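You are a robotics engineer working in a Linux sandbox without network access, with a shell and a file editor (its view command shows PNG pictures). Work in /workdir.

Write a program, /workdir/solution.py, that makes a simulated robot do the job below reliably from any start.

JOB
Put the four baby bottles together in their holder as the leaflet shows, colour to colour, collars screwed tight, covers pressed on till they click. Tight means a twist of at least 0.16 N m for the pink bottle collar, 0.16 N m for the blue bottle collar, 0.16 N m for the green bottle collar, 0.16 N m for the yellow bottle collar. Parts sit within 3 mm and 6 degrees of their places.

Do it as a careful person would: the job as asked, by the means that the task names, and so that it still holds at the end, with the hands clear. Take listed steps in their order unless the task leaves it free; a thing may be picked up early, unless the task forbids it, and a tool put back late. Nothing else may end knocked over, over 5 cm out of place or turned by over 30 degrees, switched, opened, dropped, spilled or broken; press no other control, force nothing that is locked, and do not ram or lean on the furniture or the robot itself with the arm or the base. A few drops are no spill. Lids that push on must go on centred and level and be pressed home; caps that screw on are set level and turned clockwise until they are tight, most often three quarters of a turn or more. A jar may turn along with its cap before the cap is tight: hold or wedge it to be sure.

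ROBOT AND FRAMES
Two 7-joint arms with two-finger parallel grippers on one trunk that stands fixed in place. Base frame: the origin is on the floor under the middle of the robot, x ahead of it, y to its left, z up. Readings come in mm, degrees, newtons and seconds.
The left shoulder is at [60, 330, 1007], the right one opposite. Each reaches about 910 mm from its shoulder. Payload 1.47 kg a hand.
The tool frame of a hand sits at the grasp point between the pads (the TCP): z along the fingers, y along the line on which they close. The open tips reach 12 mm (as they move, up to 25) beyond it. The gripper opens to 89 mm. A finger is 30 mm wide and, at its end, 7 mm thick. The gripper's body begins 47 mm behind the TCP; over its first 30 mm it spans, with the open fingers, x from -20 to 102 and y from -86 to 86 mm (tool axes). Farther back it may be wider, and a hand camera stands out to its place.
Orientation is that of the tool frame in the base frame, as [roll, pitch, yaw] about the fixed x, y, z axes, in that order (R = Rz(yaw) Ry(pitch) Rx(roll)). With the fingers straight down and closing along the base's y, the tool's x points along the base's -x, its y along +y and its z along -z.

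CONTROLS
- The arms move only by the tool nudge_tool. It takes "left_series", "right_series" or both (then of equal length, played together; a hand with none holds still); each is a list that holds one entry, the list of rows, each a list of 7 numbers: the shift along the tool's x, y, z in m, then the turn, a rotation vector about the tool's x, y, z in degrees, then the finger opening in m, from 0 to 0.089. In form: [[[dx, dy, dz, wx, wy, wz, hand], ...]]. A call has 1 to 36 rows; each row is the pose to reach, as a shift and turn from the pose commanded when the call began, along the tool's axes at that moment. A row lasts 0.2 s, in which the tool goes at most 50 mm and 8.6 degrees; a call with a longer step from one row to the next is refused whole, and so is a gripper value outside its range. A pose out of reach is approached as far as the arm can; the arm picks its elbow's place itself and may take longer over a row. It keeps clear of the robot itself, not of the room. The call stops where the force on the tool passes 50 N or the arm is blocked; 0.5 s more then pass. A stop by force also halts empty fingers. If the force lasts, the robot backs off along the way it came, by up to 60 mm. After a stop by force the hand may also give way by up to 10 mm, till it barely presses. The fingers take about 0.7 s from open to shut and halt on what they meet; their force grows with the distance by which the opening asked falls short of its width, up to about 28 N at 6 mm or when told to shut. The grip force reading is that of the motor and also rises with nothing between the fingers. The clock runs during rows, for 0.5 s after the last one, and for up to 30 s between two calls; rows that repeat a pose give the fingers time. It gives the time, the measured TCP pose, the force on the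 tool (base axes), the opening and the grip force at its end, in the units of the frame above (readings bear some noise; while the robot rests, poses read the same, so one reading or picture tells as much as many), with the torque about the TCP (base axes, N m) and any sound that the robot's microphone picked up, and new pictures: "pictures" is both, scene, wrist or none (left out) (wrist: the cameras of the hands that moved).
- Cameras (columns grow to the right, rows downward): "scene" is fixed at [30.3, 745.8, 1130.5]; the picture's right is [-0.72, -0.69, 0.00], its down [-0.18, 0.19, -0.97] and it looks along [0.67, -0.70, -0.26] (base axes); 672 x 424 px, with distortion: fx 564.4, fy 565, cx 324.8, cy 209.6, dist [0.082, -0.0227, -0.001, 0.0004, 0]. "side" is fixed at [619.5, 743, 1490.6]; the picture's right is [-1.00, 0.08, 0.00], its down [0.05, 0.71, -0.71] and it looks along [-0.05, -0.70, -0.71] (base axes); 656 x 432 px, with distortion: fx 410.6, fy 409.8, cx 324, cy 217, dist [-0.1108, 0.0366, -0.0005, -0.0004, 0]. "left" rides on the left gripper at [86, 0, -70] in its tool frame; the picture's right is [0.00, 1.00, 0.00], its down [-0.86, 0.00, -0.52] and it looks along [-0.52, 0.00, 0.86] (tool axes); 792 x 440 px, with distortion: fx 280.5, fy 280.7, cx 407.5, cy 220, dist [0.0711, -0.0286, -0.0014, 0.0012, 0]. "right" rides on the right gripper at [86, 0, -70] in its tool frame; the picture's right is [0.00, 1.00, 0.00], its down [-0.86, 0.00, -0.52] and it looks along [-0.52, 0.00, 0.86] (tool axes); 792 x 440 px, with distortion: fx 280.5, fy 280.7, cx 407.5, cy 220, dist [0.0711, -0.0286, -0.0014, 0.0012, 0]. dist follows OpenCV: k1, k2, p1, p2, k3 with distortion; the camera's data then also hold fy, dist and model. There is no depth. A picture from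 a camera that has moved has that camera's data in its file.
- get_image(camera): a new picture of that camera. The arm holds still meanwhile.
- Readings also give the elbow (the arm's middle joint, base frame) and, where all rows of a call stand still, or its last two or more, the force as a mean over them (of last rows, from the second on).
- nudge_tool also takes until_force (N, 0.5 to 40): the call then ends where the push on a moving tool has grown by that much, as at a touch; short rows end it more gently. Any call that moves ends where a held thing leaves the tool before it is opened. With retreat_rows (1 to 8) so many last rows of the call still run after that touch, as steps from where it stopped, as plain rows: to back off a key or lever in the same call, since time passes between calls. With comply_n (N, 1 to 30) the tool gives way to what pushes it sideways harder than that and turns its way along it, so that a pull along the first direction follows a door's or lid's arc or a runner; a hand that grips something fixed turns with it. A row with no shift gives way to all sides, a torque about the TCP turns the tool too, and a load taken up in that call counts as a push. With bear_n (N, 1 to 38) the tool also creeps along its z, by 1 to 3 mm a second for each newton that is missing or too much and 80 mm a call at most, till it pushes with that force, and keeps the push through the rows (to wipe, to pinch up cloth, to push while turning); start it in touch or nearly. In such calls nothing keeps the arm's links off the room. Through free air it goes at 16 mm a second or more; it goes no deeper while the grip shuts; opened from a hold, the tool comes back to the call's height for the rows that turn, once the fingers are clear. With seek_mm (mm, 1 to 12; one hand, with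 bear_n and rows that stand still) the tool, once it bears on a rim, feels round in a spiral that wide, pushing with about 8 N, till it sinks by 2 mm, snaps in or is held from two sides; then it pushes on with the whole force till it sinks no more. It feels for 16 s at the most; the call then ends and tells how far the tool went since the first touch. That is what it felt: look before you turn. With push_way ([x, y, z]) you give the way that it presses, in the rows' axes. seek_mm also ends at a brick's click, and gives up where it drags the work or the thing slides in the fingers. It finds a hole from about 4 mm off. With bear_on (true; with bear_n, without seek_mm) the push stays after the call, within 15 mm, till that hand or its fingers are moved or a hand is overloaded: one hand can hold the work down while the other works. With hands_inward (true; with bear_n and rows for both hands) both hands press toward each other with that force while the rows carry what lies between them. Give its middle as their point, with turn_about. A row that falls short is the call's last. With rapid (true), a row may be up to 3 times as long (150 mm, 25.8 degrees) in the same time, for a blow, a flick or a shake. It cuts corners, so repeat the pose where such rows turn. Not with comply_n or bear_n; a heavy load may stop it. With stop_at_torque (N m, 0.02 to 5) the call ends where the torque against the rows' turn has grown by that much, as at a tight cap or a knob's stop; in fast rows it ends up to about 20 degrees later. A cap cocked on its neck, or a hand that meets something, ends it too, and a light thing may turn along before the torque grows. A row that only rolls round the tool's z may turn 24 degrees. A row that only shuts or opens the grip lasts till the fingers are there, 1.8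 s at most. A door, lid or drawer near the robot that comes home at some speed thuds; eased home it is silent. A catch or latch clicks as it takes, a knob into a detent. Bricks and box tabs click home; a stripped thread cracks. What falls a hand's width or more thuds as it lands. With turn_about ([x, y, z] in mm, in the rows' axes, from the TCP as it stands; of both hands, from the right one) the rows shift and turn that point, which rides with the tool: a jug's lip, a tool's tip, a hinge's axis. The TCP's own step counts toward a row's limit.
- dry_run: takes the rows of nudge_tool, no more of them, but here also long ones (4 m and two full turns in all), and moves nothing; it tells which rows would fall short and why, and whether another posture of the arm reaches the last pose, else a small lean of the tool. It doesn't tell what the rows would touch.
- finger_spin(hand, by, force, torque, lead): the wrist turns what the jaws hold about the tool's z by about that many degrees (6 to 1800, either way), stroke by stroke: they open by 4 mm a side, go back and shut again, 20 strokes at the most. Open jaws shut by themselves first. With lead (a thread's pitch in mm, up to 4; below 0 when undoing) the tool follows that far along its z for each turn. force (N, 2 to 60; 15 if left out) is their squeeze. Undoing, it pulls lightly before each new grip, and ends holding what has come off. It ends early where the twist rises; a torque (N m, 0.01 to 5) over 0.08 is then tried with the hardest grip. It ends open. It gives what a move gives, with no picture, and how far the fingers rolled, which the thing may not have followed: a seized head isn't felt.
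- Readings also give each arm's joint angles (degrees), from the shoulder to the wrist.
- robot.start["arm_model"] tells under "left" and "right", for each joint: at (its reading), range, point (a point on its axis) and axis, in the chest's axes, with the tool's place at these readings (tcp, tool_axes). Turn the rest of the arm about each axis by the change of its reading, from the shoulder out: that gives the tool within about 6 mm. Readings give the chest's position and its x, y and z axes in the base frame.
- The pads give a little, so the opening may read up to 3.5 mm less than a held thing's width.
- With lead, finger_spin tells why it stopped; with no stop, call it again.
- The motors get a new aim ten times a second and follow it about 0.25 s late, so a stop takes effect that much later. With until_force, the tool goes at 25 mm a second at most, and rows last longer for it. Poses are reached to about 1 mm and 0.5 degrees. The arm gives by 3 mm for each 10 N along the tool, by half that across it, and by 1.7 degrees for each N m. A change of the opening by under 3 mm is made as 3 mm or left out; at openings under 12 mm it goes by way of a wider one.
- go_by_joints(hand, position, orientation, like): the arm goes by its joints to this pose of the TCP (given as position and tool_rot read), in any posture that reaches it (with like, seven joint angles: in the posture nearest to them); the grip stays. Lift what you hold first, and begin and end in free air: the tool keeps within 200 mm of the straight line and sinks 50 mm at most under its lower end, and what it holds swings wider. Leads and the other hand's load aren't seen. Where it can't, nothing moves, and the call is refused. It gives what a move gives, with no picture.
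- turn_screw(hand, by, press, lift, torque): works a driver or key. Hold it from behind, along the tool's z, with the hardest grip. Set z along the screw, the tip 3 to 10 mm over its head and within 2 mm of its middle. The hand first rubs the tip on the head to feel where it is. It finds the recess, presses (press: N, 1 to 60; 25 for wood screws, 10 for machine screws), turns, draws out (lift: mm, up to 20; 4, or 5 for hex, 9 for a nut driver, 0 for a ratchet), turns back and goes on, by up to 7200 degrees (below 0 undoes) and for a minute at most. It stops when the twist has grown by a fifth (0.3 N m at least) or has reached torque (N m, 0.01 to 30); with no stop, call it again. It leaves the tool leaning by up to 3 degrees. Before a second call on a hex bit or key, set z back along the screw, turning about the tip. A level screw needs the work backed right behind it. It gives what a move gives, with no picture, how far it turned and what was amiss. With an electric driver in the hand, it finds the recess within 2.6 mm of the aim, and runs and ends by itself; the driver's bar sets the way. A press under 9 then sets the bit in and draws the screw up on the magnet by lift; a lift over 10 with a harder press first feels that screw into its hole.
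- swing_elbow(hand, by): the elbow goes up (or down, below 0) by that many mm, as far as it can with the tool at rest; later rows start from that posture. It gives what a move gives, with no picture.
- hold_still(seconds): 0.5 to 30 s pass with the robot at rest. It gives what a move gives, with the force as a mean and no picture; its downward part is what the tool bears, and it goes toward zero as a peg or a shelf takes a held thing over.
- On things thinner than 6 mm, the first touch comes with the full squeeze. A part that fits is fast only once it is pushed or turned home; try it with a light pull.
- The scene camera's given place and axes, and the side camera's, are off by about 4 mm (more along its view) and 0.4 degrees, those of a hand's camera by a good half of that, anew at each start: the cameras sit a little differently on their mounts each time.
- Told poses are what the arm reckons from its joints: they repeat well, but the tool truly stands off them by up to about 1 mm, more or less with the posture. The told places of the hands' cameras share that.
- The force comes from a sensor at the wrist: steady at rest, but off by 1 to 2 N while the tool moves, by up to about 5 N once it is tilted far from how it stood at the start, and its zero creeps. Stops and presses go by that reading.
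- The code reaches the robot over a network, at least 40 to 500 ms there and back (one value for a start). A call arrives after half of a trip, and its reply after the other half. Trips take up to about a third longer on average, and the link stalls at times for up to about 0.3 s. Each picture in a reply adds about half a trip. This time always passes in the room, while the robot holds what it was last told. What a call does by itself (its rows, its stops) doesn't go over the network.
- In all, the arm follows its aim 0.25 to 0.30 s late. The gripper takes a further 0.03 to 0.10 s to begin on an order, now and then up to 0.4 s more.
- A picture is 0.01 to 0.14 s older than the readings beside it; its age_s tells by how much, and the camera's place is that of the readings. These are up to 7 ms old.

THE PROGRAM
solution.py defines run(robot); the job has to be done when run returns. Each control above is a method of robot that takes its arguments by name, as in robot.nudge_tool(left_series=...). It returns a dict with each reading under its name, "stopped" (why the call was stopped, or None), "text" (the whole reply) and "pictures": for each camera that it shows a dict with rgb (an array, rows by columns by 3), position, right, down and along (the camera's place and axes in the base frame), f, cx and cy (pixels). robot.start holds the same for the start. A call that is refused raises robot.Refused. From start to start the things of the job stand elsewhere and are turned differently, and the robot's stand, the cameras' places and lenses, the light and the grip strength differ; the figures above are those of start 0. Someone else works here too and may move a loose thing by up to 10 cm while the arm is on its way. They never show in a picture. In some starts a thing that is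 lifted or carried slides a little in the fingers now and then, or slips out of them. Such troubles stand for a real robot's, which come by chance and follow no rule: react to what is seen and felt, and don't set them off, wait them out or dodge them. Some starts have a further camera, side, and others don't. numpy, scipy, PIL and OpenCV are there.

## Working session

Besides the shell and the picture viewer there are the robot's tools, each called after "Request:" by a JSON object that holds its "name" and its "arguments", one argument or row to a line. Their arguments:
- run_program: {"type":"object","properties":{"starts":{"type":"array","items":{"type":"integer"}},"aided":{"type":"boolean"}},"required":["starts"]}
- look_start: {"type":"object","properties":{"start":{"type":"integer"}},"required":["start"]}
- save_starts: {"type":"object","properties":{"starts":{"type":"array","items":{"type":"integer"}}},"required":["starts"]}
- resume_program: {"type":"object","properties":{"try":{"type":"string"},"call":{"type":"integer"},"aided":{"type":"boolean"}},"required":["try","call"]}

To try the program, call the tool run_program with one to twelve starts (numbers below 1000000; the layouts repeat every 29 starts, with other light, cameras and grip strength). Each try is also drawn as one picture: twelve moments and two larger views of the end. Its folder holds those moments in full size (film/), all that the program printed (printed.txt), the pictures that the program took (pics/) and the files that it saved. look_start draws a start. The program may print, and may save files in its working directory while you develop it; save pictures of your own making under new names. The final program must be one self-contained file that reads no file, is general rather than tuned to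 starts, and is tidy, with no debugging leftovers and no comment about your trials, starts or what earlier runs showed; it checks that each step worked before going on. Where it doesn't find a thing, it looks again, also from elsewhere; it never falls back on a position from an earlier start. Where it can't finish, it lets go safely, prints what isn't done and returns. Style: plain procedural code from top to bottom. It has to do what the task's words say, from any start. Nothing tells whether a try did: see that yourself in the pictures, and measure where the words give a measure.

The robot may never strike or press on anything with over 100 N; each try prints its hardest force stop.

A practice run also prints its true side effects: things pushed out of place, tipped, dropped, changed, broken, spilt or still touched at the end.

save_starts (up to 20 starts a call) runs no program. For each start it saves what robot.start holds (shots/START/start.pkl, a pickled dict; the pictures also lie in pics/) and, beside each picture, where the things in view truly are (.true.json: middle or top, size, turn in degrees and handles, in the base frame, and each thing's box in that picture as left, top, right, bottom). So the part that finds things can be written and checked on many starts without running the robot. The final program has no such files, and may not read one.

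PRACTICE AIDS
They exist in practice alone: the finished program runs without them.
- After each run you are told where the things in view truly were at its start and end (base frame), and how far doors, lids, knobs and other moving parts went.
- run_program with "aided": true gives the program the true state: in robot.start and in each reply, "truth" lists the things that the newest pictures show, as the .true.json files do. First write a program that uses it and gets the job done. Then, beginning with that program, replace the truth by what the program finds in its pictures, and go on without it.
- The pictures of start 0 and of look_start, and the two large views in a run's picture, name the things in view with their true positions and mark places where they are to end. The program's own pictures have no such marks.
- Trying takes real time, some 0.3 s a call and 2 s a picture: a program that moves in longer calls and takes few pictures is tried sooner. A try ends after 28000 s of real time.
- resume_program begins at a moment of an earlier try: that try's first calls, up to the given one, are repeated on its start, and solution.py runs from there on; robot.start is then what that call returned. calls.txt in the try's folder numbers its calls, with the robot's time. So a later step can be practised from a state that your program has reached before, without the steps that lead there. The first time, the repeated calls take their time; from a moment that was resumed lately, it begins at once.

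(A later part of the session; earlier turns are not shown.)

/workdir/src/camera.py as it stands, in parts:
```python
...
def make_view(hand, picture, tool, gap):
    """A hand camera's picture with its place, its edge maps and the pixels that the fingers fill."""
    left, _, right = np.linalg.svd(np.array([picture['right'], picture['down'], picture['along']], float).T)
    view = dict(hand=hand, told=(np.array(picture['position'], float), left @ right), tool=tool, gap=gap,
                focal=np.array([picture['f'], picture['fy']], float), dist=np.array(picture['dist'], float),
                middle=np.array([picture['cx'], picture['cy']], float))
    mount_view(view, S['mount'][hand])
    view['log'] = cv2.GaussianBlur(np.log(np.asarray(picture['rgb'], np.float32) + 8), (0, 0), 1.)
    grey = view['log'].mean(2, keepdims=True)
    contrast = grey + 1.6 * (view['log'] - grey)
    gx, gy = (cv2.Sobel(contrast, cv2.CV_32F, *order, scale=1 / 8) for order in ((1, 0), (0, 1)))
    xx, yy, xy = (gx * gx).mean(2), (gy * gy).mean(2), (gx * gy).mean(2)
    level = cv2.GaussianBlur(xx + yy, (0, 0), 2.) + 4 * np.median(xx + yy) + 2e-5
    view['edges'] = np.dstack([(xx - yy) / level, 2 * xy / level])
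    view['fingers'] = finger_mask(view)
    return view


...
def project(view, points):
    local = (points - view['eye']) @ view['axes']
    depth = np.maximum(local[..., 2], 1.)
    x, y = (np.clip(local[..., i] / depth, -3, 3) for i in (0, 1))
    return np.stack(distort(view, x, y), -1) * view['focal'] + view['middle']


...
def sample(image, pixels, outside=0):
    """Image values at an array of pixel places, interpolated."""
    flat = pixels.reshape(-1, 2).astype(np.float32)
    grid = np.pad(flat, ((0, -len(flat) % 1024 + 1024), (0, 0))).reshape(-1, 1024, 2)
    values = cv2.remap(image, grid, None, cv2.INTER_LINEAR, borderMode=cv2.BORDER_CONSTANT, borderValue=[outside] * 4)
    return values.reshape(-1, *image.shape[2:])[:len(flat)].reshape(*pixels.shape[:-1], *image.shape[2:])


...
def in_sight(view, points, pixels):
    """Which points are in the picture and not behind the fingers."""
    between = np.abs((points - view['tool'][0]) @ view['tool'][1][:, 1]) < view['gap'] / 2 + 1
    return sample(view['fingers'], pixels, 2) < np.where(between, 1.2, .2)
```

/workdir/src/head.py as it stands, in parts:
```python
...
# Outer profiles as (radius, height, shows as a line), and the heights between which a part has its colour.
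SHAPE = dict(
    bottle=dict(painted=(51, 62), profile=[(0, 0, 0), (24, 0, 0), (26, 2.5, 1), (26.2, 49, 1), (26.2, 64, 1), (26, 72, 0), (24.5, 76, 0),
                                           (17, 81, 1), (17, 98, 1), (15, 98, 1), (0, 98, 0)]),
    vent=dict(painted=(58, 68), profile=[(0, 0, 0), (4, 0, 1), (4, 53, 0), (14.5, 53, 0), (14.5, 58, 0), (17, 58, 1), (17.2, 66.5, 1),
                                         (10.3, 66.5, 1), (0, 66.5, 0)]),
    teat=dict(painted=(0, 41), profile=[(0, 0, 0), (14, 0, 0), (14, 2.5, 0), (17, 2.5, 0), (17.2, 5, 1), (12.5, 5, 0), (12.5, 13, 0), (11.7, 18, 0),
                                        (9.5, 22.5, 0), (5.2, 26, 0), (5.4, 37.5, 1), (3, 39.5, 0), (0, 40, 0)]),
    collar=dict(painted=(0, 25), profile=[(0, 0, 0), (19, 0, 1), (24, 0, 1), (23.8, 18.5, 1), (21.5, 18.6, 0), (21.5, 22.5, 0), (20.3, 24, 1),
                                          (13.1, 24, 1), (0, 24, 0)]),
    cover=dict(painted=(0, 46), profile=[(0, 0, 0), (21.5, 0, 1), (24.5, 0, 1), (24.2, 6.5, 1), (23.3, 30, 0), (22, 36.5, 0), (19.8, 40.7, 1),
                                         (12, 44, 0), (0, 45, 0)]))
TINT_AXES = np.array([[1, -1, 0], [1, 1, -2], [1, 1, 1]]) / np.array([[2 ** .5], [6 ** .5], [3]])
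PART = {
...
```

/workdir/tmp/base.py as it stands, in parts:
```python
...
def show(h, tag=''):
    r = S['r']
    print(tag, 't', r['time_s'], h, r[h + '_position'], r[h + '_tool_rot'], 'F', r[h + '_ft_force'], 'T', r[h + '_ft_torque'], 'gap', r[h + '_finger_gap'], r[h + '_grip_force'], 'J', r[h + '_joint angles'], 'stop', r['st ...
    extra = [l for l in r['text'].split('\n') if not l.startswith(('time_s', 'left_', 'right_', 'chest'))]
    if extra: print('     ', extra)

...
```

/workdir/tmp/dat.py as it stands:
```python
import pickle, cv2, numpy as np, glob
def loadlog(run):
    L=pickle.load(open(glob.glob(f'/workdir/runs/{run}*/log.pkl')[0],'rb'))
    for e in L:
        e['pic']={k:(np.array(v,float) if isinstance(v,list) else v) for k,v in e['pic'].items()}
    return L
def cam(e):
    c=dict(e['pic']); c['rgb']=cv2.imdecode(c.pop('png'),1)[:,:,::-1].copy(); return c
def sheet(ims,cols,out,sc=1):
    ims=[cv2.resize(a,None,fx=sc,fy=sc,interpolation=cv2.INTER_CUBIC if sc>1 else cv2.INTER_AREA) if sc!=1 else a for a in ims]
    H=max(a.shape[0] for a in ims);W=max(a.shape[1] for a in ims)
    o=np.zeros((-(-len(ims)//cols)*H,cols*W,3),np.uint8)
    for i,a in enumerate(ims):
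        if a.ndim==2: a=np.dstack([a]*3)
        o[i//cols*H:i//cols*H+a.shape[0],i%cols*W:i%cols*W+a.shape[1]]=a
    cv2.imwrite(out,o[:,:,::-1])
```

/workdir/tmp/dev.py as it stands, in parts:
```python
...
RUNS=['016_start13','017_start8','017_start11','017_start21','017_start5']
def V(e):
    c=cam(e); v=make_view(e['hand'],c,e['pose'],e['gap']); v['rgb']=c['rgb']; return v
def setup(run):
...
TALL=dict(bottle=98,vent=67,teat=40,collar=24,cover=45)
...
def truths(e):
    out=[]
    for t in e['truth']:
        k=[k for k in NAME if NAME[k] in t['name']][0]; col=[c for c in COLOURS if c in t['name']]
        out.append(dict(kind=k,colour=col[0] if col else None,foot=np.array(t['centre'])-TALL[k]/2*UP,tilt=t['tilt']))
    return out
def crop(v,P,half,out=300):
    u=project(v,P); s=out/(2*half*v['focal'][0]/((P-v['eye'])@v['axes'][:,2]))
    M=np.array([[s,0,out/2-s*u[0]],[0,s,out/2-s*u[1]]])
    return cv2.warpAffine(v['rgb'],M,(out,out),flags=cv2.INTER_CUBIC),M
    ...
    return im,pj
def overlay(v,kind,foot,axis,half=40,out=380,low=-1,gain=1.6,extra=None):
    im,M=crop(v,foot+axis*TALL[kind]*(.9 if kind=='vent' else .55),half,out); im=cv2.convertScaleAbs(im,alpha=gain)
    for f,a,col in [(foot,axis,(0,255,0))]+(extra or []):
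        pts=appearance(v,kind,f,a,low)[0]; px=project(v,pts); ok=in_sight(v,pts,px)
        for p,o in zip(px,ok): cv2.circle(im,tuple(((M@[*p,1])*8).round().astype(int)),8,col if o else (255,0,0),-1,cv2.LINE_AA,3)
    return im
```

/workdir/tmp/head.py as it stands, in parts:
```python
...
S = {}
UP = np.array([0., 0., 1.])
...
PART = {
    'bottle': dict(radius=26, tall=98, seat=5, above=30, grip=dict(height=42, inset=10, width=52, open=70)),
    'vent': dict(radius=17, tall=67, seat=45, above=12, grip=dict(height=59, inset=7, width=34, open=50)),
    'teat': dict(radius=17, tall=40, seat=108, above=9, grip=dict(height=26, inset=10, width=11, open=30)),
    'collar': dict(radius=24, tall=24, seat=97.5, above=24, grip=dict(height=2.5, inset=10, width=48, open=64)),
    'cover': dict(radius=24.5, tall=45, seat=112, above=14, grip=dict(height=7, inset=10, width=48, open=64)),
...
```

View /workdir/tmp/a.png

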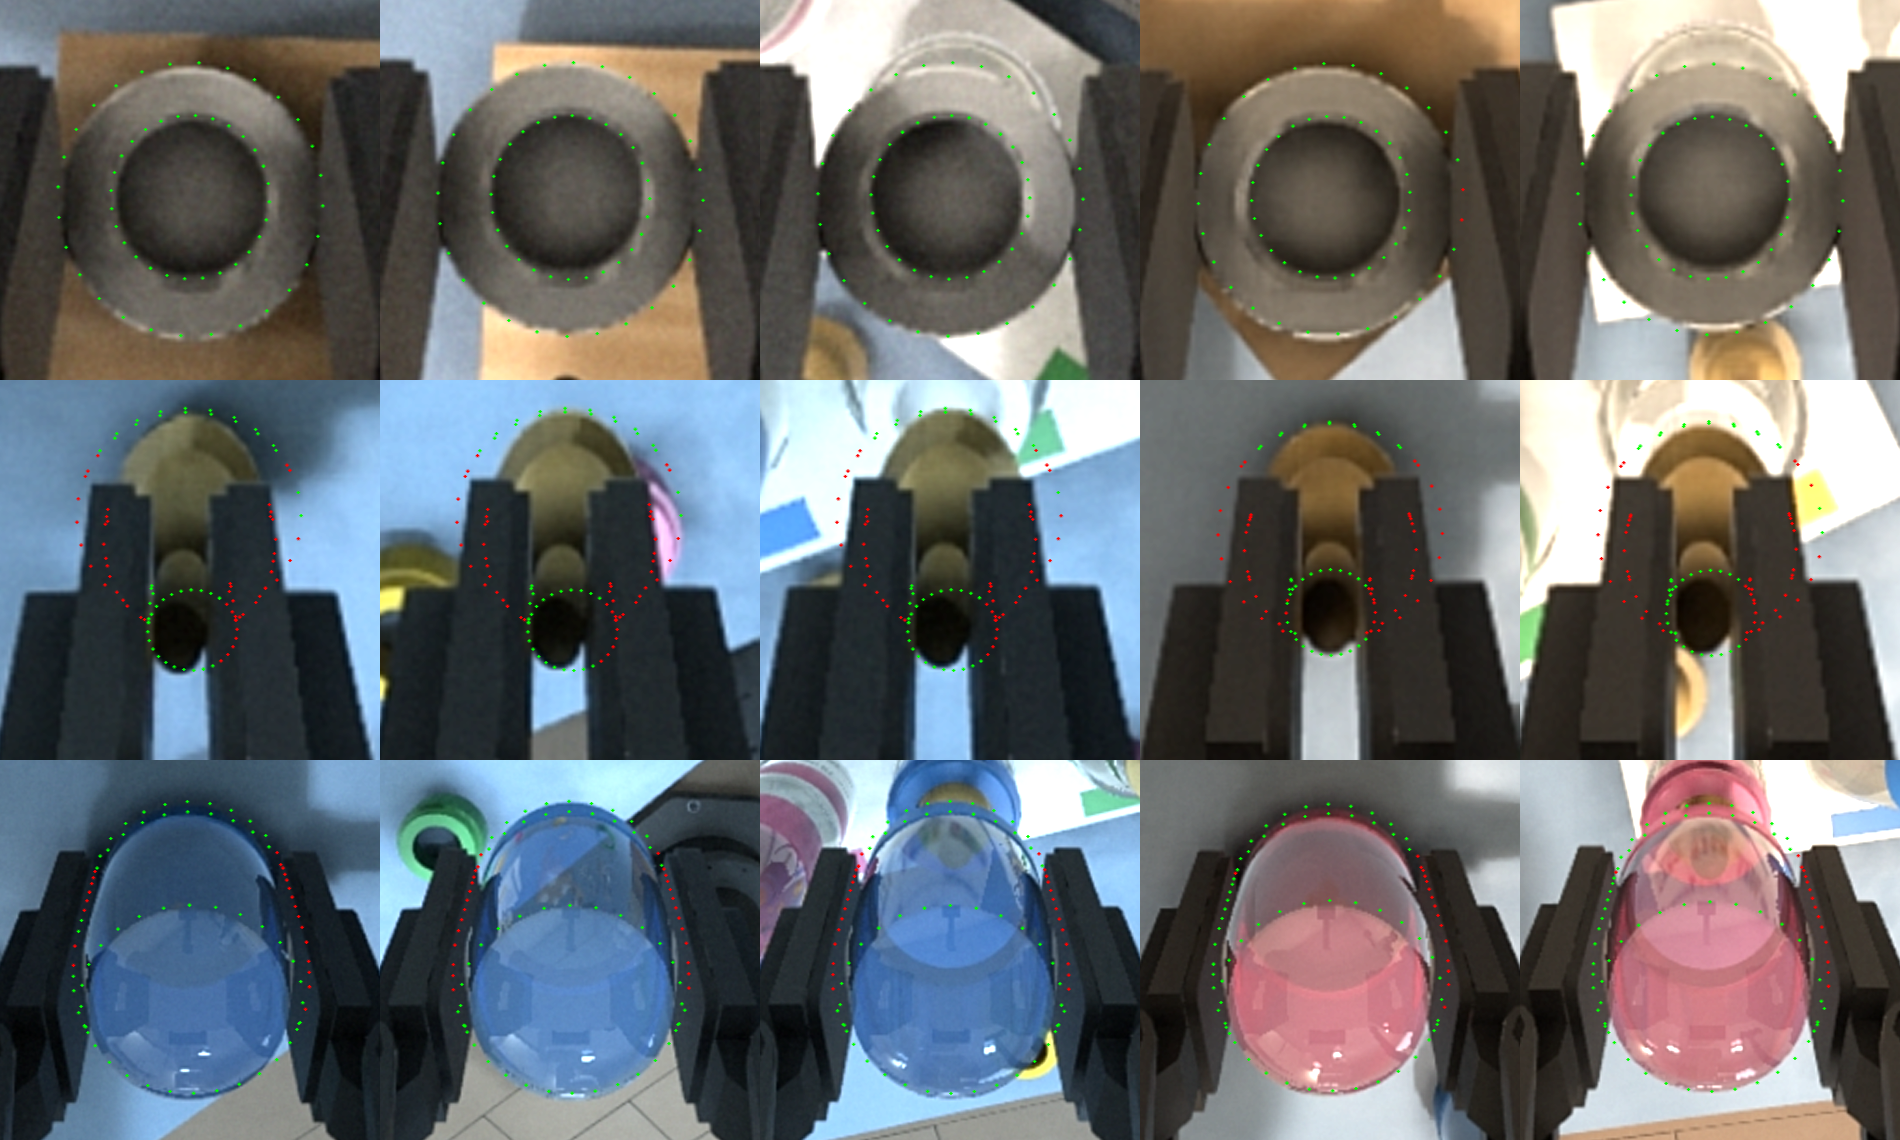

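```bash
cd /workdir && cat > src/parts.py <<'E'

# ---------------------------------------------------------------- seeing the parts

def new_part(kind, foot, colour=None, axis=UP, lowest=-1.):
    """A part's pose; nothing of it under the height lowest is expected to show."""
    return dict(kind=kind, foot=np.array(foot, float), colour=colour, axis=axis, lowest=lowest, squash=np.eye(3))


def middle_of(part):
    return part['foot'] + part['axis'] * (max(part['lowest'], 0) + PART[part['kind']]['tall']) / 2


def frame_of(axis):
    """A rotation whose z is the given axis."""
    across = np.cross(axis, [1, 0, 0] if abs(axis[0]) < .9 else [0, 1, 0])
    across /= np.linalg.norm(across)
    return np.column_stack([across, np.cross(axis, across), axis])


def unhidden(profile, points, eye):
    """Which points of a part's skin its own body leaves in view of the eye; all in the part's frame."""
    rays = (eye - points) / np.linalg.norm(eye - points, axis=1, keepdims=True)
    probes = points[:, None] + rays[:, None] * np.geomspace(1.5, 90, 18)[:, None]
    heights = np.maximum.accumulate(profile[:, 1]) + np.arange(len(profile)) * 1e-6
    radii = np.interp(probes[..., 2], heights, profile[:, 0], 0, 0)
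    inside = (np.hypot(probes[..., 0], probes[..., 1]) < radii - .4) & (probes[..., 2] > .2) & (probes[..., 2] < heights[-1] - .2)
    return ~inside.any(1)


def appearance(view, part):
    """How a part shows in a view: outline points with their edge directions and lengths, and points that bear its colour."""
    shape, frame = SHAPE[part['kind']], part['squash'] @ frame_of(part['axis'])
    profile, eye = np.array(shape['profile'], float), np.linalg.solve(frame, view['eye'] - part['foot'])
    distance, toward = np.hypot(*eye[:2]) + 1e-6, np.arctan2(eye[1], eye[0])
    slants = np.diff(profile[:, :2], axis=0)
    angles = toward + np.arange(28) * np.pi / 14
    rings = np.column_stack([np.cos(angles), np.sin(angles), 0 * angles])
    facing = slants[:, 1:] * (rings @ eye - profile[:-1, :1]) - slants[:, :1] * (eye[2] - profile[:-1, 1:2])
    facing /= np.linalg.norm(slants, axis=1)[:, None] * np.linalg.norm(eye)
    points, tangents, skin = [], [], [np.zeros((0, 3))]
    for i, (radius, height, line) in enumerate(profile[:-1]):
        if i:
            shown = rings[np.maximum(facing[i - 1], facing[i]) > 0 if line else facing[i - 1] * facing[i] < 0]
            points.append(shown * radius + height * UP)
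            tangents.append(np.cross(UP, shown) * radius * np.pi / 14)
        count = int(np.linalg.norm(slants[i]) / 4) + 1
        for r, z in profile[i, :2] + slants[i] * (np.arange(count)[:, None] + .5) / count:
            if shape['painted'][0] < z < shape['painted'][1] and (r > 13 or slants[i, 1]):
                skin.append(rings[facing[i] > .25] * r + z * UP)
            cosine = (r + slants[i, 0] * (eye[2] - z) / slants[i, 1]) / distance if slants[i, 1] else 2
            if abs(cosine) < 1:
                sides = toward + np.array([1, -1]) * np.arccos(cosine)
                outward = np.column_stack([np.cos(sides), np.sin(sides), [0, 0]])
                points.append(outward * r + z * UP)
                tangents.append((outward * slants[i, 0] + slants[i, 1] * UP) / count)
    points, tangents, skin = np.concatenate(points), np.concatenate(tangents), np.concatenate(skin)
    shown = unhidden(profile, points, eye) & (points[:, 2] >= part['lowest'])
    points, tangents = points[shown] @ frame.T + part['foot'], tangents[shown] @ frame.T
    skin = skin[unhidden(profile, skin, eye) & (skin[:, 2] >= part['lowest'])] @ frame.T + part['foot']
    steps = project(view, points + tangents / 2) - project(view, points - tangents / 2)
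    doubled = 2 * np.arctan2(steps[:, 0], -steps[:, 1])
    return points, np.column_stack([np.cos(doubled), np.sin(doubled)]), np.linalg.norm(steps, axis=1), skin


def grid(reach, step, ways=np.eye(3)[:2]):
    """Shifts within a square or cube, along the given directions."""
    ticks = np.arange(-round(reach / step), round(reach / step) + 1) * step
    return np.array(list(product(ticks, repeat=len(ways)))) @ ways


def match(views, part, shifts):
    """For each shift of a part: how well the edges in the views follow its outline; near 1 where it is, near 0 elsewhere."""
    fit, seen = np.zeros(len(shifts)), .25 * len(views) ** .5
    for view in views:
        if np.all(np.abs(project(view, middle_of(part)) - view['middle']) < view['middle'] + 30):
            points, directions, lengths, _ = appearance(view, part)
            moved = points + shifts[:, None]
            pixels = project(view, moved)
            weights = in_sight(view, moved, pixels) * lengths / (lengths.sum() + 1e-6)
            fit, seen = fit + ((sample(view['edges'], pixels) * directions).sum(2) * weights).sum(1), seen + weights.sum(1)
    return fit / seen


def home_in(views, part, reach, ways=np.eye(3)[:2]):
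    """The part, shifted by up to reach mm to where its outline fits best, with that fit."""
    pixel = min(np.linalg.norm(view['eye'] - middle_of(part)) / view['focal'][0] for view in views)
    for step in (1.6 * pixel, .4 * pixel):
        shifts = grid(reach, step, ways)
        fits = match(views, part, shifts)
        part, reach = dict(part, foot=part['foot'] + shifts[fits.argmax()], fit=fits.max()), 1.3 * step
    return part


def tint_of(views, part):
    """The middle colour of a part's skin, measured from white; zero if it isn't in sight."""
    values = [np.zeros(3)] * 2
    for view in views:
        skin = appearance(view, part)[3]
        pixels = project(view, skin)
        values += list(sample(view['log'], pixels)[in_sight(view, skin, pixels)] - S['white'][view['hand']])
    return np.median(np.array(values) @ TINT_AXES.T, axis=0)
E
python - <<'E'
s=open('src/camera.py').read()
old=s[s.index("    view['log'] = cv2"):s.index("    view['fingers']")]
new='''    smooth = cv2.GaussianBlur(np.asarray(picture['rgb'], np.float32), (0, 0), 1.)
    light = (smooth / 255) ** 1.5
    grey = light.mean(2, keepdims=True)
    gx, gy = (cv2.Sobel(grey + 1.6 * (light - grey), cv2.CV_32F, *order, scale=1 / 8) for order in ((1, 0), (0, 1)))
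    xx, yy, xy = (gx * gx).mean(2), (gy * gy).mean(2), (gx * gy).mean(2)
    level = cv2.GaussianBlur(xx + yy, (0, 0), 2.) + 4 * np.median(xx + yy) + 1e-6
    view['log'], view['edges'] = np.log(smooth + 8), np.dstack([(xx - yy) / level, 2 * xy / level])
'''
open('src/camera.py','w').write(s.replace(old,new))
s=open('tmp/dev.py').read()
s=s[:s.index('def overlay')]+'''def overlay(v,parts,half=40,out=380,gain=1.6):
    im,M=crop(v,middle_of(parts[0]),half,out); im=cv2.convertScaleAbs(im,alpha=gain)
    for p,col in zip(parts,[(0,255,0),(255,255,0),(0,255,255)]):
        pts=appearance(v,p)[0]; px=project(v,pts); ok=in_sight(v,pts,px)
        for q,o in zip(px,ok): cv2.circle(im,tuple(((M@[*q,1])*8).round().astype(int)),8,col if o else (255,0,0),-1,cv2.LINE_AA,3)
    return im
def cases(tags,runs=None):
    """(entry, view, true part, expected part)"""
    for run in runs or RUNS:
        L=setup(run)
        for e in L:
            if not e['part']: continue
            P,Q=e['pose']; k,c,at=e['part']; ts=[t for t in truths(e) if t['kind']==k]
            if not ts: continue
            held=e['tag'] in('held','lifted','above','over')
            t=min(ts,key=lambda t:np.linalg.norm(t['foot']-at))
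            if e['tag']=='held': inh=Q.T@(t['foot']-P)
            if e['tag'] not in tags: continue
            if held:
                at=P+Q@inh; t=min(ts,key=lambda t:np.linalg.norm(t['foot']-at))
            if np.linalg.norm(t['foot']-at)>20 or t['tilt']>6 or (held and e['gap']<4): continue
            dz=S['holder'][e['hand']][:3]-[751.1,105.1,769.5]
            part=new_part(k,t['foot']+dz,c,lowest=57 if k=='vent' else 25 if k=='bottle' and e['tag']=='placed' else -1)
            if held and k in('teat','cover'): part['squash']=np.eye(3)-(1-e['gap']/dict(teat=10.8,cover=48.5)[k])*np.outer(Q[:,1],Q[:,1])
            yield e,V(e),part,dict(part,foot=at+dz),run
'''
open('tmp/dev.py','w').write(s)
E
cd tmp && cat > t9.py <<'E'
from dev import *
C={k:[] for k in TALL}
for e,v,p,x,run in cases(('near','held','lifted','above','placed')):
    if run==RUNS[0] and p['kind']=='teat' and e['tag']!='placed': continue
    v.pop('rgb');v.pop('log'); v['fingers']=v['fingers'].astype(np.uint8)
    if len(C[p['kind']])<200 and (p['kind'] in('collar','cover') or np.random.rand()<.45): C[p['kind']].append([v,p,e['tag']])
SHAPE['vent']['profile']=[(0, 0, 0), (4, 0, 1), (4, 53, 0), (14.5, 53, 0), (14.5, 58, 0), (17, 58, 1), (17, 66.3, 1),(11, 66.8, 1),(10,63.5,1),(0,63.5,0)]
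Z=np.zeros((1,3))
for k in TALL:
    prof=[list(a) for a in SHAPE[k]['profile']]; SHAPE[k]['profile']=prof
    def sc(): return np.mean([match([v],p,Z)[0] for v,p,_ in C[k]])
    for it in range(3):
        for c in C[k]:
            v,p,tag=c; s=middle_of(p)-v['eye'];s/=np.linalg.norm(s); c[1]=home_in([v],p,1.5 if it==0 else .5,frame_of(s).T[:2])
        best=b0=sc()
        for i in range(1,len(prof)-1):
            if prof[i][1]==0 and prof[i][0]<22: continue
            if k=='vent' and i<5: continue
            for j in (0,1):
                for d in (.3,-.3):
                    while True:
                        old=prof[i][j]; prof[i][j]=round(old+d,2)
                        ok=prof[i][1]>=0 and (k=='vent' or prof[i-1][1]<=prof[i][1]<=prof[i+1][1]+(5 if i==len(prof)-2 else 0)) and prof[i][:2]!=prof[i-1][:2] and prof[i][:2]!=prof[i+1][:2]
                        s=sc() if ok else 0
                        if s>best+.002: best=s
                        else: prof[i][j]=old; break
        if it==0: first=b0
    print(k,len(C[k]),'%.2f -> %.2f'%(first,best),[tuple(a) for a in prof])
E
time python t9.py
```

```text
bottle 44 0.75 -> 0.93 [(0, 0, 0), (24, 0, 0), (26, 2.5, 1), (25.9, 49, 1), (26.8, 64, 1), (25.7, 71.7, 0), (24.5, 76, 0), (17.3, 81.6, 1), (17.3, 98, 1), (14.7, 98, 1), (0, 98, 0)]
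vent 44 0.84 -> 0.93 [(0, 0, 0), (4, 0, 1), (4, 53, 0), (14.5, 53, 0), (14.5, 58, 0), (17.3, 58, 1), (17, 66.3, 1), (10.4, 65.0, 1), (10, 63.5, 1), (0, 63.5, 0)]
teat 37 0.66 -> 0.72 [(0, 0, 0), (14, 0, 0), (14, 2.5, 0), (17, 2.5, 0), (17.2, 5, 1), (12.8, 5, 0), (12.5, 13, 0), (11.7, 18, 0), (9.2, 22.5, 0), (5.5, 26, 0), (4.8, 37.2, 1), (3, 39.5, 0), (0, 40, 0)]
collar 36 0.91 -> 1.11 [(0, 0, 0), (19, 0, 1), (23.7, 0, 1), (23.8, 18.2, 1), (23.3, 18.9, 0), (21.5, 22.2, 0), (20.0, 24, 1), (13.4, 24.3, 1), (0, 24, 0)]
cover 34 0.89 -> 0.94 [(0, 0, 0), (21.5, 0, 1), (24.5, 0, 1), (24.2, 8.0, 1), (23.9, 30, 0), (21.7, 36.5, 0), (19.8, 40.7, 1), (12, 44, 0), (0, 45, 0)]
real	0m47.080s
user	0m45.660s
sys	0m1.537s
```

```bash
cd /workdir && python - <<'E'
s=open('src/head.py').read()
a=s.index('SHAPE = dict(');b=s.index('TINT_AXES')
s=s[:a]+'''SHAPE = dict(
    bottle=dict(painted=(51, 62), profile=[(0, 0, 0), (24, 0, 0), (26, 2.5, 1), (26, 49, 1), (26.6, 64, 1), (25.8, 72, 0), (24.5, 76, 0),
                                           (17.3, 81.6, 1), (17.3, 98, 1), (14.7, 98, 1), (0, 98, 0)]),
    vent=dict(painted=(58, 68), profile=[(0, 0, 0), (4, 0, 1), (4, 53, 0), (14.5, 53, 0), (14.5, 58, 0), (17.2, 58, 1), (17, 66.3, 1),
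                                         (10.3, 65, 1), (0, 65, 0)]),
    teat=dict(painted=(0, 41), profile=[(0, 0, 0), (14, 0, 0), (14, 2.5, 0), (17, 2.5, 0), (17.2, 5, 1), (12.8, 5, 0), (12.5, 13, 0),
                                        (11.7, 18, 0), (9.2, 22.5, 0), (5.5, 26, 0), (4.9, 37.2, 1), (3, 39.5, 0), (0, 40, 0)]),
    collar=dict(painted=(0, 25), profile=[(0, 0, 0), (19, 0, 1), (23.7, 0, 1), (23.8, 18.2, 1), (23.3, 18.9, 0), (21.5, 22.2, 0),
                                          (20, 24, 1), (13.4, 24.2, 1), (0, 24.2, 0)]),
    cover=dict(painted=(0, 46), profile=[(0, 0, 0), (21.5, 0, 1), (24.5, 0, 1), (24.2, 7.5, 1), (23.8, 30, 0), (21.8, 36.5, 0),
                                         (19.8, 40.7, 1), (12, 44, 0), (0, 45, 0)]))
'''+s[b:]
open('src/head.py','w').write(s)
E
cat >> src/parts.py <<'E'


def find_held(view, part):
    """The part between the pads, where it may have slid by up to 10 mm."""
    sight = middle_of(part) - view['eye']
    sight /= np.linalg.norm(sight)
    closing = view['tool'][1][:, 1]
    ways = np.array([np.cross(closing, sight), 2.5 * sight, closing / 2])
    shift = np.zeros(3)
    for reach, step, count in ((10, .5, 2), (2, .4, 3), (.4, .1, 3)):
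        shifts = shift + grid(reach, step, ways[:count])
        shifts = shifts[np.linalg.norm(shifts, axis=1) < 10]
        fits = match([view], part, shifts)
        shift = shifts[np.argmax(fits - .015 * np.linalg.norm(shifts, axis=1))]
    return dict(part, foot=part['foot'] + shift, fit=fits.max())
E
cd tmp && cat > t10.py <<'E'
from dev import *
R={};ims=[]
for e,v,p,x,run in cases(('held','lifted','above','over')):
    k=p['kind']; Q=e['pose'][1]; out=Q[:,0]*[1,1,0]; out/=np.linalg.norm(out); B=np.array([out,np.cross(UP,out),UP])
    off=np.random.randn(3)*[2.5,0,2.5]@B
    f=find_held(v,dict(p,foot=p['foot']+off)); r=B@(f['foot']-p['foot'])
    R.setdefault((k,e['tag']=='over'),[]).append((*r,f['fit']))
    if abs(r[0])>2.5 and len(ims)<15 and e['tag']!='over': ims.append(overlay(v,[p,f],40,300))
for k in sorted(R):
    a=np.array(R[k]);m=np.median(a,0); print('%-16s'%str(k),len(a),'med',m,'50',np.percentile(abs(a-m),50,axis=0)[:3],'90',np.percentile(abs(a-m),90,axis=0)[:3],'max',abs(a-m).max(0)[:3],'minfit %.2f'%a[:,3].min())
sheet(ims,5,'a.png')
E
python t10.py
```

```text
('bottle', False) 60 med [ 0.11 -0.02 -0.11  0.96] 50 [0.52 0.29 0.17] 90 [1.27 0.67 0.56] max [1.85 0.91 0.8 ] minfit 0.61
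('bottle', True) 20 med [ 0.03 -0.02 -0.28  0.83] 50 [0.39 0.28 0.2 ] 90 [0.94 0.73 0.74] max [1.23 0.83 0.82] minfit 0.66
('collar', False) 22 med [ 0.24 -0.   -0.02  1.13] 50 [0.3  0.31 0.22] 90 [0.9  0.61 0.55] max [1.18 0.88 0.83] minfit 0.98
('collar', True) 7 med [ 0.42  0.   -0.46  1.11] 50 [0.5  0.25 0.39] 90 [0.67 0.46 0.43] max [0.8  0.56 0.46] minfit 0.96
('cover', False) 21 med [0.17 0.11 0.68 0.94] 50 [0.52 0.47 0.33] 90 [0.91 0.81 1.11] max [1.9  1.13 2.37] minfit 0.70
('cover', True)  7 med [0.42 0.35 0.81 0.84] 50 [0.45 0.11 0.18] 90 [2.65 1.27 2.36] max [3.43 1.42 2.63] minfit 0.73
('teat', False)  48 med [-0.45  0.2  -0.76  0.67] 50 [0.4 0.4 0.9] 90 [1.25 0.87 1.67] max [7.96 1.04 3.94] minfit 0.46
('teat', True)   16 med [2.19 0.06 0.04 0.52] 50 [1.95 0.33 2.12] 90 [5.31 0.75 6.54] max [10.19  0.99  8.41] minfit 0.41
('vent', False)  63 med [-0.22 -0.11 -0.53  0.89] 50 [0.46 0.33 0.66] 90 [0.88 0.68 1.81] max [1.21 1.09 2.67] minfit 0.61
('vent', True)   21 med [ 0.15 -0.42 -0.26  0.92] 50 [0.39 0.27 0.94] 90 [0.79 0.78 1.61] max [1.22 0.97 1.99] minfit 0.71
```

View /workdir/tmp/a.png

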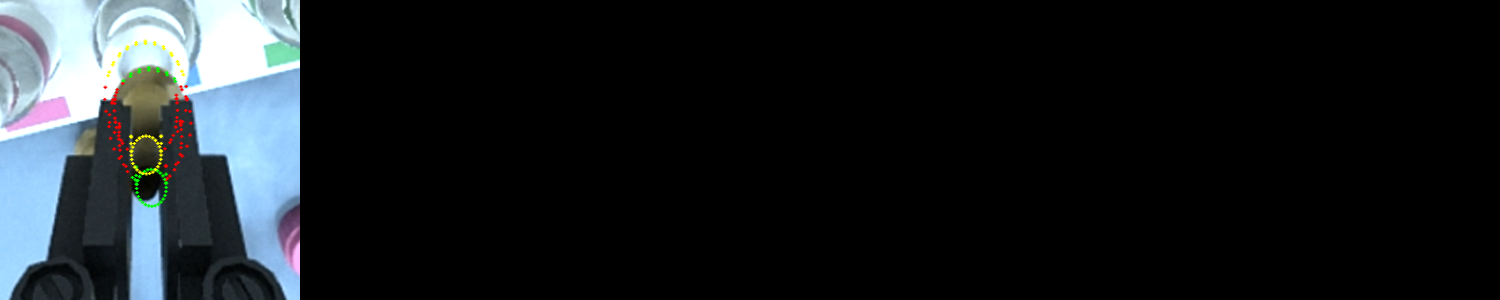

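```bash
cd /workdir
cut -c1-150 runs/019_start21/printed.txt | head -60; grep -n "stroke" runs/017_start8/printed.txt | cut -c1-230 | head -10
```

```text
push 31 k 0.1 lean 12 up 0.3 err [0.4 0.5 0.1] gap 41.5
   tw 0.03 [758.  225.6 877. ] [-5.9  1.2 30.4] 41.5 [(-83.0, 0), (40.0, 0)]   
   tw 0.17 [759.7 223.8 876.9] [-8.2  1.6 31.3] 41.5 [(-101.0, 0), (20.0, 0)]   
   tw 0.21 [759.9 220.9 876.7] [-7.6  1.7 30.4] 41.2 [(-119.0, 1), (1.0, 1)]   
   tw 0.21 [759.6 218.  876.8] [-6.2  0.6 31.5] 40.9 [(-135.0, 0), (-16.0, 0)]   
   tw 0.21 [757.6 216.1 876.7] [-6.9  1.6 31.8] 40.9 [(-153.0, 0), (-34.0, 0)]   
   tw -0.02 [756.2 216.4 876.9] [ 0.4 -0.1  2.4] 40.9 [(-154.0, 1), (-35.0, 1)]   
push 31 k 0.1 lean 28 up 0.3 err [-0.4 -0.2 -0.5] gap 41.5
   tw 0.04 [752.6 221.4 879.4] [-7.3  1.7 30.1] 41.5 [(-154.0, 1), (-35.0, 1)]   
   tw 0.28 [752.6 222.2 878.8] [-8.5  2.2 29.9] 41.5 [(-174.0, 1), (-55.0, 1)]   
   tw 0.31 [753.8 221.9 878.7] [-7.9  1.9 30.3] 41.5 [(167.0, 2), (-75.0, 2)]   
   tw 0.27 [753.  221.  878.4] [-8.7  2.  32.6] 41.5 [(147.0, 2), (-95.0, 2)]   
   tw 0.30 [752.5 222.  878.3] [-9.6  3.2 34. ] 41.5 [(128.0, 1), (-115.0, 1)]   
   tw -0.02 [751.5 221.  878.5] [-0.4  0.1  1.2] 41.5 [(127.0, 0), (-115.0, 0)]   
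push 31 k 0.25 lean 20 up 0.3 err [-0.6  0.3 -0.6] gap 41.9
   tw 0.02 [753.3 224.1 877.9] [ 0.2  0.3 30.3] 41.9 [(127.0, 0), (-115.0, 0)]   
   tw 0.13 [754.1 222.7 878. ] [-2.   0.7 29.6] 41.9 [(108.0, 0), (-135.0, 0)]   
   tw 0.22 [754.7 221.4 877.5] [-1.2  0.4 30.5] 41.5 [(89.0, 0), (-154.0, 0)]   
   tw 0.10 [754.4 218.8 877.4] [ 1.8 -0.8 31.4] 41.5 [(69.0, 0), (-174.0, 0)]   
   tw 0.25 [753.6 217.1 877.3] [ 2.  -1.6 31.4] 41.5 [(49.0, 0), (166.0, 0)]   
   tw -0.00 [752.8 219.5 878.1] [-0.1 -0.3  1.3] 41.5 [(48.0, 1), (166.0, 1)]   
push 36 k 0.37 lean 12 up 0.3 err [-0.2 -0.5 -0.1] gap 40.3
   tw 0.01 [754.2 225.8 877.3] [-0.7  0.3  2.6] 40.3 [(48.0, 1), (166.0, 1)]  stopped in row 8 (left hand): the arm was blocked; the commanded pose is
   tw 0.13 [758.7 222.4 876.8] [-8.   4.1 31.3] 40.3 [(29.0, 0), (146.0, 0)]   ['stops so far: 1']
   tw 0.36 [759.2 221.1 877.2] [-6.   8.1 34.7] 40.3 [(10.0, 0), (127.0, 0)]   ['stops so far: 1']
   tw 0.10 [757.7 216.6 876.9] [-2.   7.6 37.1] 40.3 [(-10.0, 1), (107.0, 1)]   ['stops so far: 1']
   tw -0.01 [755.  214.8 877. ] [-1.6  0.8  2.8] 40.3 [(-29.0, 1), (87.0, 1)]  stopped in row 5 (left hand): the arm was blocked; the commanded pose i
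   tw -0.04 [764.8 209.1 879.5] [-5.3 -1.6  1.4] 40.3 [(-29.0, 7), (87.0, 7)]   ['stops so far: 2']
103:  stroke 0 push 20 err [ 0.6 -0.4  0.1] gap 42.0 twist 0.006 [(-84.0, 0, 745.0), (-173.0, 1, 836.0)] 438.6 [755.6, 216.8, 881.1] F [-5.6, 0.6, 20.0] gap 42.0  
105:  stroke 1 push 20 err [ 0.1 -0.4  0.3] gap 42.0 twist 0.025 [(-83.0, 0, 745.0), (97.0, 0, 836.0)] 454.0 [755.1, 216.6, 880.2] F [-6.5, -0.1, 20.2] gap 42.0  
107:  stroke 2 push 20 err [-1.1 -0.5 -0.7] gap 41.2 twist 0.008 [(-86.0, 2, 745.0), (9.0, 2, 835.0)] 469.4 [754.7, 216.8, 881.7] F [-4.4, -0.3, 19.8] gap 40.8  
109:  stroke 3 push 20 err [-0.   0.2  0.1] gap 17.2 twist 0.031 [(-93.0, 0, 745.0), (-53.0, 0, 835.0)] 487.6 [757.2, 218.9, 886.0] F [-2.2, 1.6, 19.5] gap 17.2  
111:  stroke 4 push 20 err [0.2 0.2 0.4] gap 16.8 twist 0.014 [(-102.0, 0, 745.0), (-120.0, 0, 834.0)] 504.7 [757.3, 219.2, 886.2] F [-2.5, 2.0, 19.6] gap 16.8  
113:  stroke 5 push 20 err [-1.2 -0.3 -0.5] gap 16.4 twist 0.053 [(-108.0, 0, 745.0), (176.0, 0, 834.0)] 522.3 [756.1, 218.6, 885.7] F [-2.9, 1.9, 19.4] gap 16.8  
115:  stroke 6 push 20 err [ 0.4 -0.5 -1. ] gap 16.8 twist 0.022 [(-113.0, 0, 745.0), (116.0, 0, 833.0)] 541.2 [757.0, 217.7, 885.2] F [-3.3, 1.4, 19.7] gap 16.8  
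117:  stroke 7 push 20 err [ 0.1 -0.1  0.3] gap 16.8 twist 0.085 [(-169.0, 0, 745.0), (31.0, 0, 833.0)] 559.1 [756.5, 217.7, 884.2] F [-4.9, 1.2, 20.8] gap 24.8  
119:  stroke 8 push 20 err [ 0.1 -0.2 -0.5] gap 16.8 twist 0.075 [(108.0, 1, 745.0), (-56.0, 1, 833.0)] 576.3 [755.9, 216.7, 884.9] F [-5.0, 0.0, 19.5] gap 24.8  
121:  stroke 9 push 20 err [-0.2  0.7 -0.8] gap 17.2 twist 0.020 [(37.0, 0, 745.0), (-128.0, 0, 833.0)] 592.2 [757.3, 216.5, 884.8] F [-0.7, 0.3, 2.8] gap 23.2 stopped in row 20 (left hand): the torque grew by the amount 
```

```bash
cd /workdir && grep -h -A4 "^touch" runs/017_start{8,11,21,5}/printed.txt | grep -B1 -A1 "^press" | cut -c1-190 | head -36; grep -h "^touch" runs/017_start{8,11,21,5}/printed.txt | awk '{printf "%s ",$2}'; grep -h "plan" runs/017_start{8,21}/printed.txt | cut -c4-80
```

```text
touch 0.8 868.1 [750.2, 221.0, 885.3] F [-0.5, 0.1, 1.3] gap 46.4 stopped in row 5 (left hand): the force on the tool changed  
press 20 870.8 [753.2, 220.4, 883.8] F [-5.8, 1.3, 19.5] gap 46.4  ['heard: snap']
eased 873.1 [750.4, 220.8, 883.7] F [1.3, 0.4, 0.7] gap 46.4  
--
touch 0.4 900.0 [749.1, 143.1, 884.2] F [-0.2, 0.2, 1.2] gap 46.8 stopped in row 5 (left hand): the force on the tool changed  
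press 20 902.8 [752.0, 142.5, 883.8] F [-4.9, 1.8, 20.1] gap 46.8  
press 28 905.5 [753.5, 142.2, 883.3] F [-6.0, 2.1, 27.5] gap 46.8  ['heard: snap']
eased 907.8 [749.2, 143.8, 882.5] F [0.0, 0.2, 1.7] gap 46.8  
--
touch 0.2 784.3 [750.7, 222.1, 884.5] F [-0.2, 0.1, 1.4] gap 47.3 stopped in row 5 (left hand): the force on the tool changed  
press 20 786.9 [753.8, 220.7, 883.3] F [-5.1, 0.5, 20.0] gap 47.3  ['heard: snap']
eased 789.2 [750.6, 221.9, 883.4] F [-0.4, 0.1, 0.3] gap 47.3  
--
touch -2.0 815.9 [749.0, 144.3, 881.4] F [-0.5, 0.4, 1.9] gap 43.2 stopped in row 5 (left hand): the force on the tool changed  
press 20 818.6 [752.9, 147.4, 875.0] F [-3.3, 5.8, 19.5] gap 43.2  
press 28 821.3 [755.4, 147.3, 874.8] F [-4.2, 7.1, 27.6] gap 43.2  
press 36 824.0 [757.9, 147.4, 874.6] F [-5.1, 7.7, 36.2] gap 43.7  
eased 826.3 [749.4, 144.9, 876.3] F [-0.4, 2.9, 3.0] gap 43.2  
--
touch 0.1 757.2 [746.3, 222.0, 884.6] F [0.2, 0.6, 1.5] gap 46.5 stopped in row 5 (left hand): the force on the tool changed  
press 20 759.9 [748.7, 221.4, 883.0] F [-6.1, 1.8, 21.3] gap 46.8  ['heard: snap']
eased 762.2 [745.9, 222.0, 883.2] F [0.8, 0.4, 0.8] gap 46.5  
--
touch 0.5 792.1 [750.9, 143.7, 884.4] F [-0.5, 0.8, 1.5] gap 47.7 stopped in row 5 (left hand): the force on the tool changed  
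press 20 794.8 [752.9, 142.4, 883.3] F [-4.4, 1.4, 20.0] gap 47.7  ['heard: snap']
eased 797.1 [750.5, 143.8, 882.9] F [0.1, 0.4, 0.8] gap 47.7  
--
touch -0.4 626.2 [750.4, 143.2, 883.9] F [0.1, 0.4, 0.5] gap 48.1 stopped in row 5 (left hand): the force on the tool changed  
press 20 628.9 [753.5, 142.5, 883.6] F [-3.3, 0.9, 19.4] gap 48.1  
press 28 631.5 [754.6, 142.0, 881.8] F [-6.4, 1.3, 27.7] gap 48.4  ['heard: snap']
eased 633.8 [750.7, 143.8, 881.4] F [0.5, -0.5, 1.9] gap 48.4  
0.0 -0.5 -0.3 0.1 1.1 0.6 0.8 0.2 1.0 0.0 1.0 0.3 14.0 -0.2 0.8 0.4 0.3 0.2 0.4 -0.1 -0.3 0.4 -0.4 0.7 -0.1 0.1 -0.3 -0.1 -0.1 4.3 0.2 -2.0 -0.2 -0.1 0.1 -0.1 0.6 0.5 0.9 1.5 0.5 -0.2 -0.3 -0.1 0.1 0.2 -0.0 0.1 0.5 -0.4 -0.2 -0.1 0.3 1.3 -0.1 -0.4 0.7 -0.3 -0.3 1.5 -0.2 4.1 -0.4 bottle yellow [760. 374. 740.] plan [ 8.   3.6 20. ]
bottle green [566. 339. 740.] plan [ 8.6  1.  14. ]
bottle blue [582. 424. 740.] plan [ 8.6 10.2 14. ]
bottle pink [685. 294. 740.] plan [ 8.6 -3.3 14. ]
vent None [ 738.  -176.   750.5] plan [  6.  -36.7  40. ]
vent None [ 803.  -163.   750.5] plan [ 6.2 12.7 38. ]
vent None [ 751.  -241.   750.5] plan [ 7.2  7.3 28. ]
vent None [ 816.  -228.   750.5] plan [ 8.   7.7 20. ]
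teat None [645. -10. 740.] plan [  7.8 -30.2  22. ]
teat None [636.  58. 740.] plan [  8.4 -25.3  16. ]
teat None [663. 137. 740.] plan [  8.6 -17.7  14. ]
teat None [664. 198. 740.] plan [  8.6 -12.3  14. ]
collar pink [565.  75. 740.] plan [  8.6 -26.8  14. ]
collar blue [543. 240. 740.] plan [  8.6 -10.6  14. ]
cover pink [647.  -82.  739.5] plan [  8.6 -35.1  14. ]
cover blue [ 555.  -110.   739.5] plan [  8.6 -41.6  14. ]
bottle yellow [755. 411. 740.] plan [ 8.   6.6 20. ]
bottle green [574. 299. 740.] plan [ 8.6 -3.5 14. ]
bottle blue [612. 422. 740.] plan [ 8.6  9.5 14. ]
bottle pink [769. 317. 740.] plan [ 8.6 -1.1 14. ]
vent None [ 787.  -150.   750.5] plan [ 7.2 13.9 28. ]
vent None [752.   66.  785.5] plan [  8.4 -20.9  16. ]
vent None [ 756.  -209.   750.5] plan [ 6.2  9.9 38. ]
vent None [ 846.  -181.   750.5] plan [ 7.2 10.7 28. ]
vent None [ 815.  -239.   750.5] plan [ 8.   6.9 20. ]
teat None [654. -40. 740.] plan [  7.8 -31.9  22. ]
teat None [679.  59. 740.] plan [ 6.7 -8.6 28. ]
teat None [648. 125. 740.] plan [  8.6 -19.2  14. ]
teat None [636. 208. 740.] plan [  8.6 -12.   14. ]
collar pink [585.  73. 740.] plan [  8.6 -26.1  14. ]
collar blue [681. 311. 740.] plan [ 8.6 -1.8 14. ]
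cover pink [ 675.  -111.   739.5] plan [  8.2 -35.6  18. ]
cover blue [ 594.  -120.   739.5] plan [  8.6 -40.1  14. ]
```

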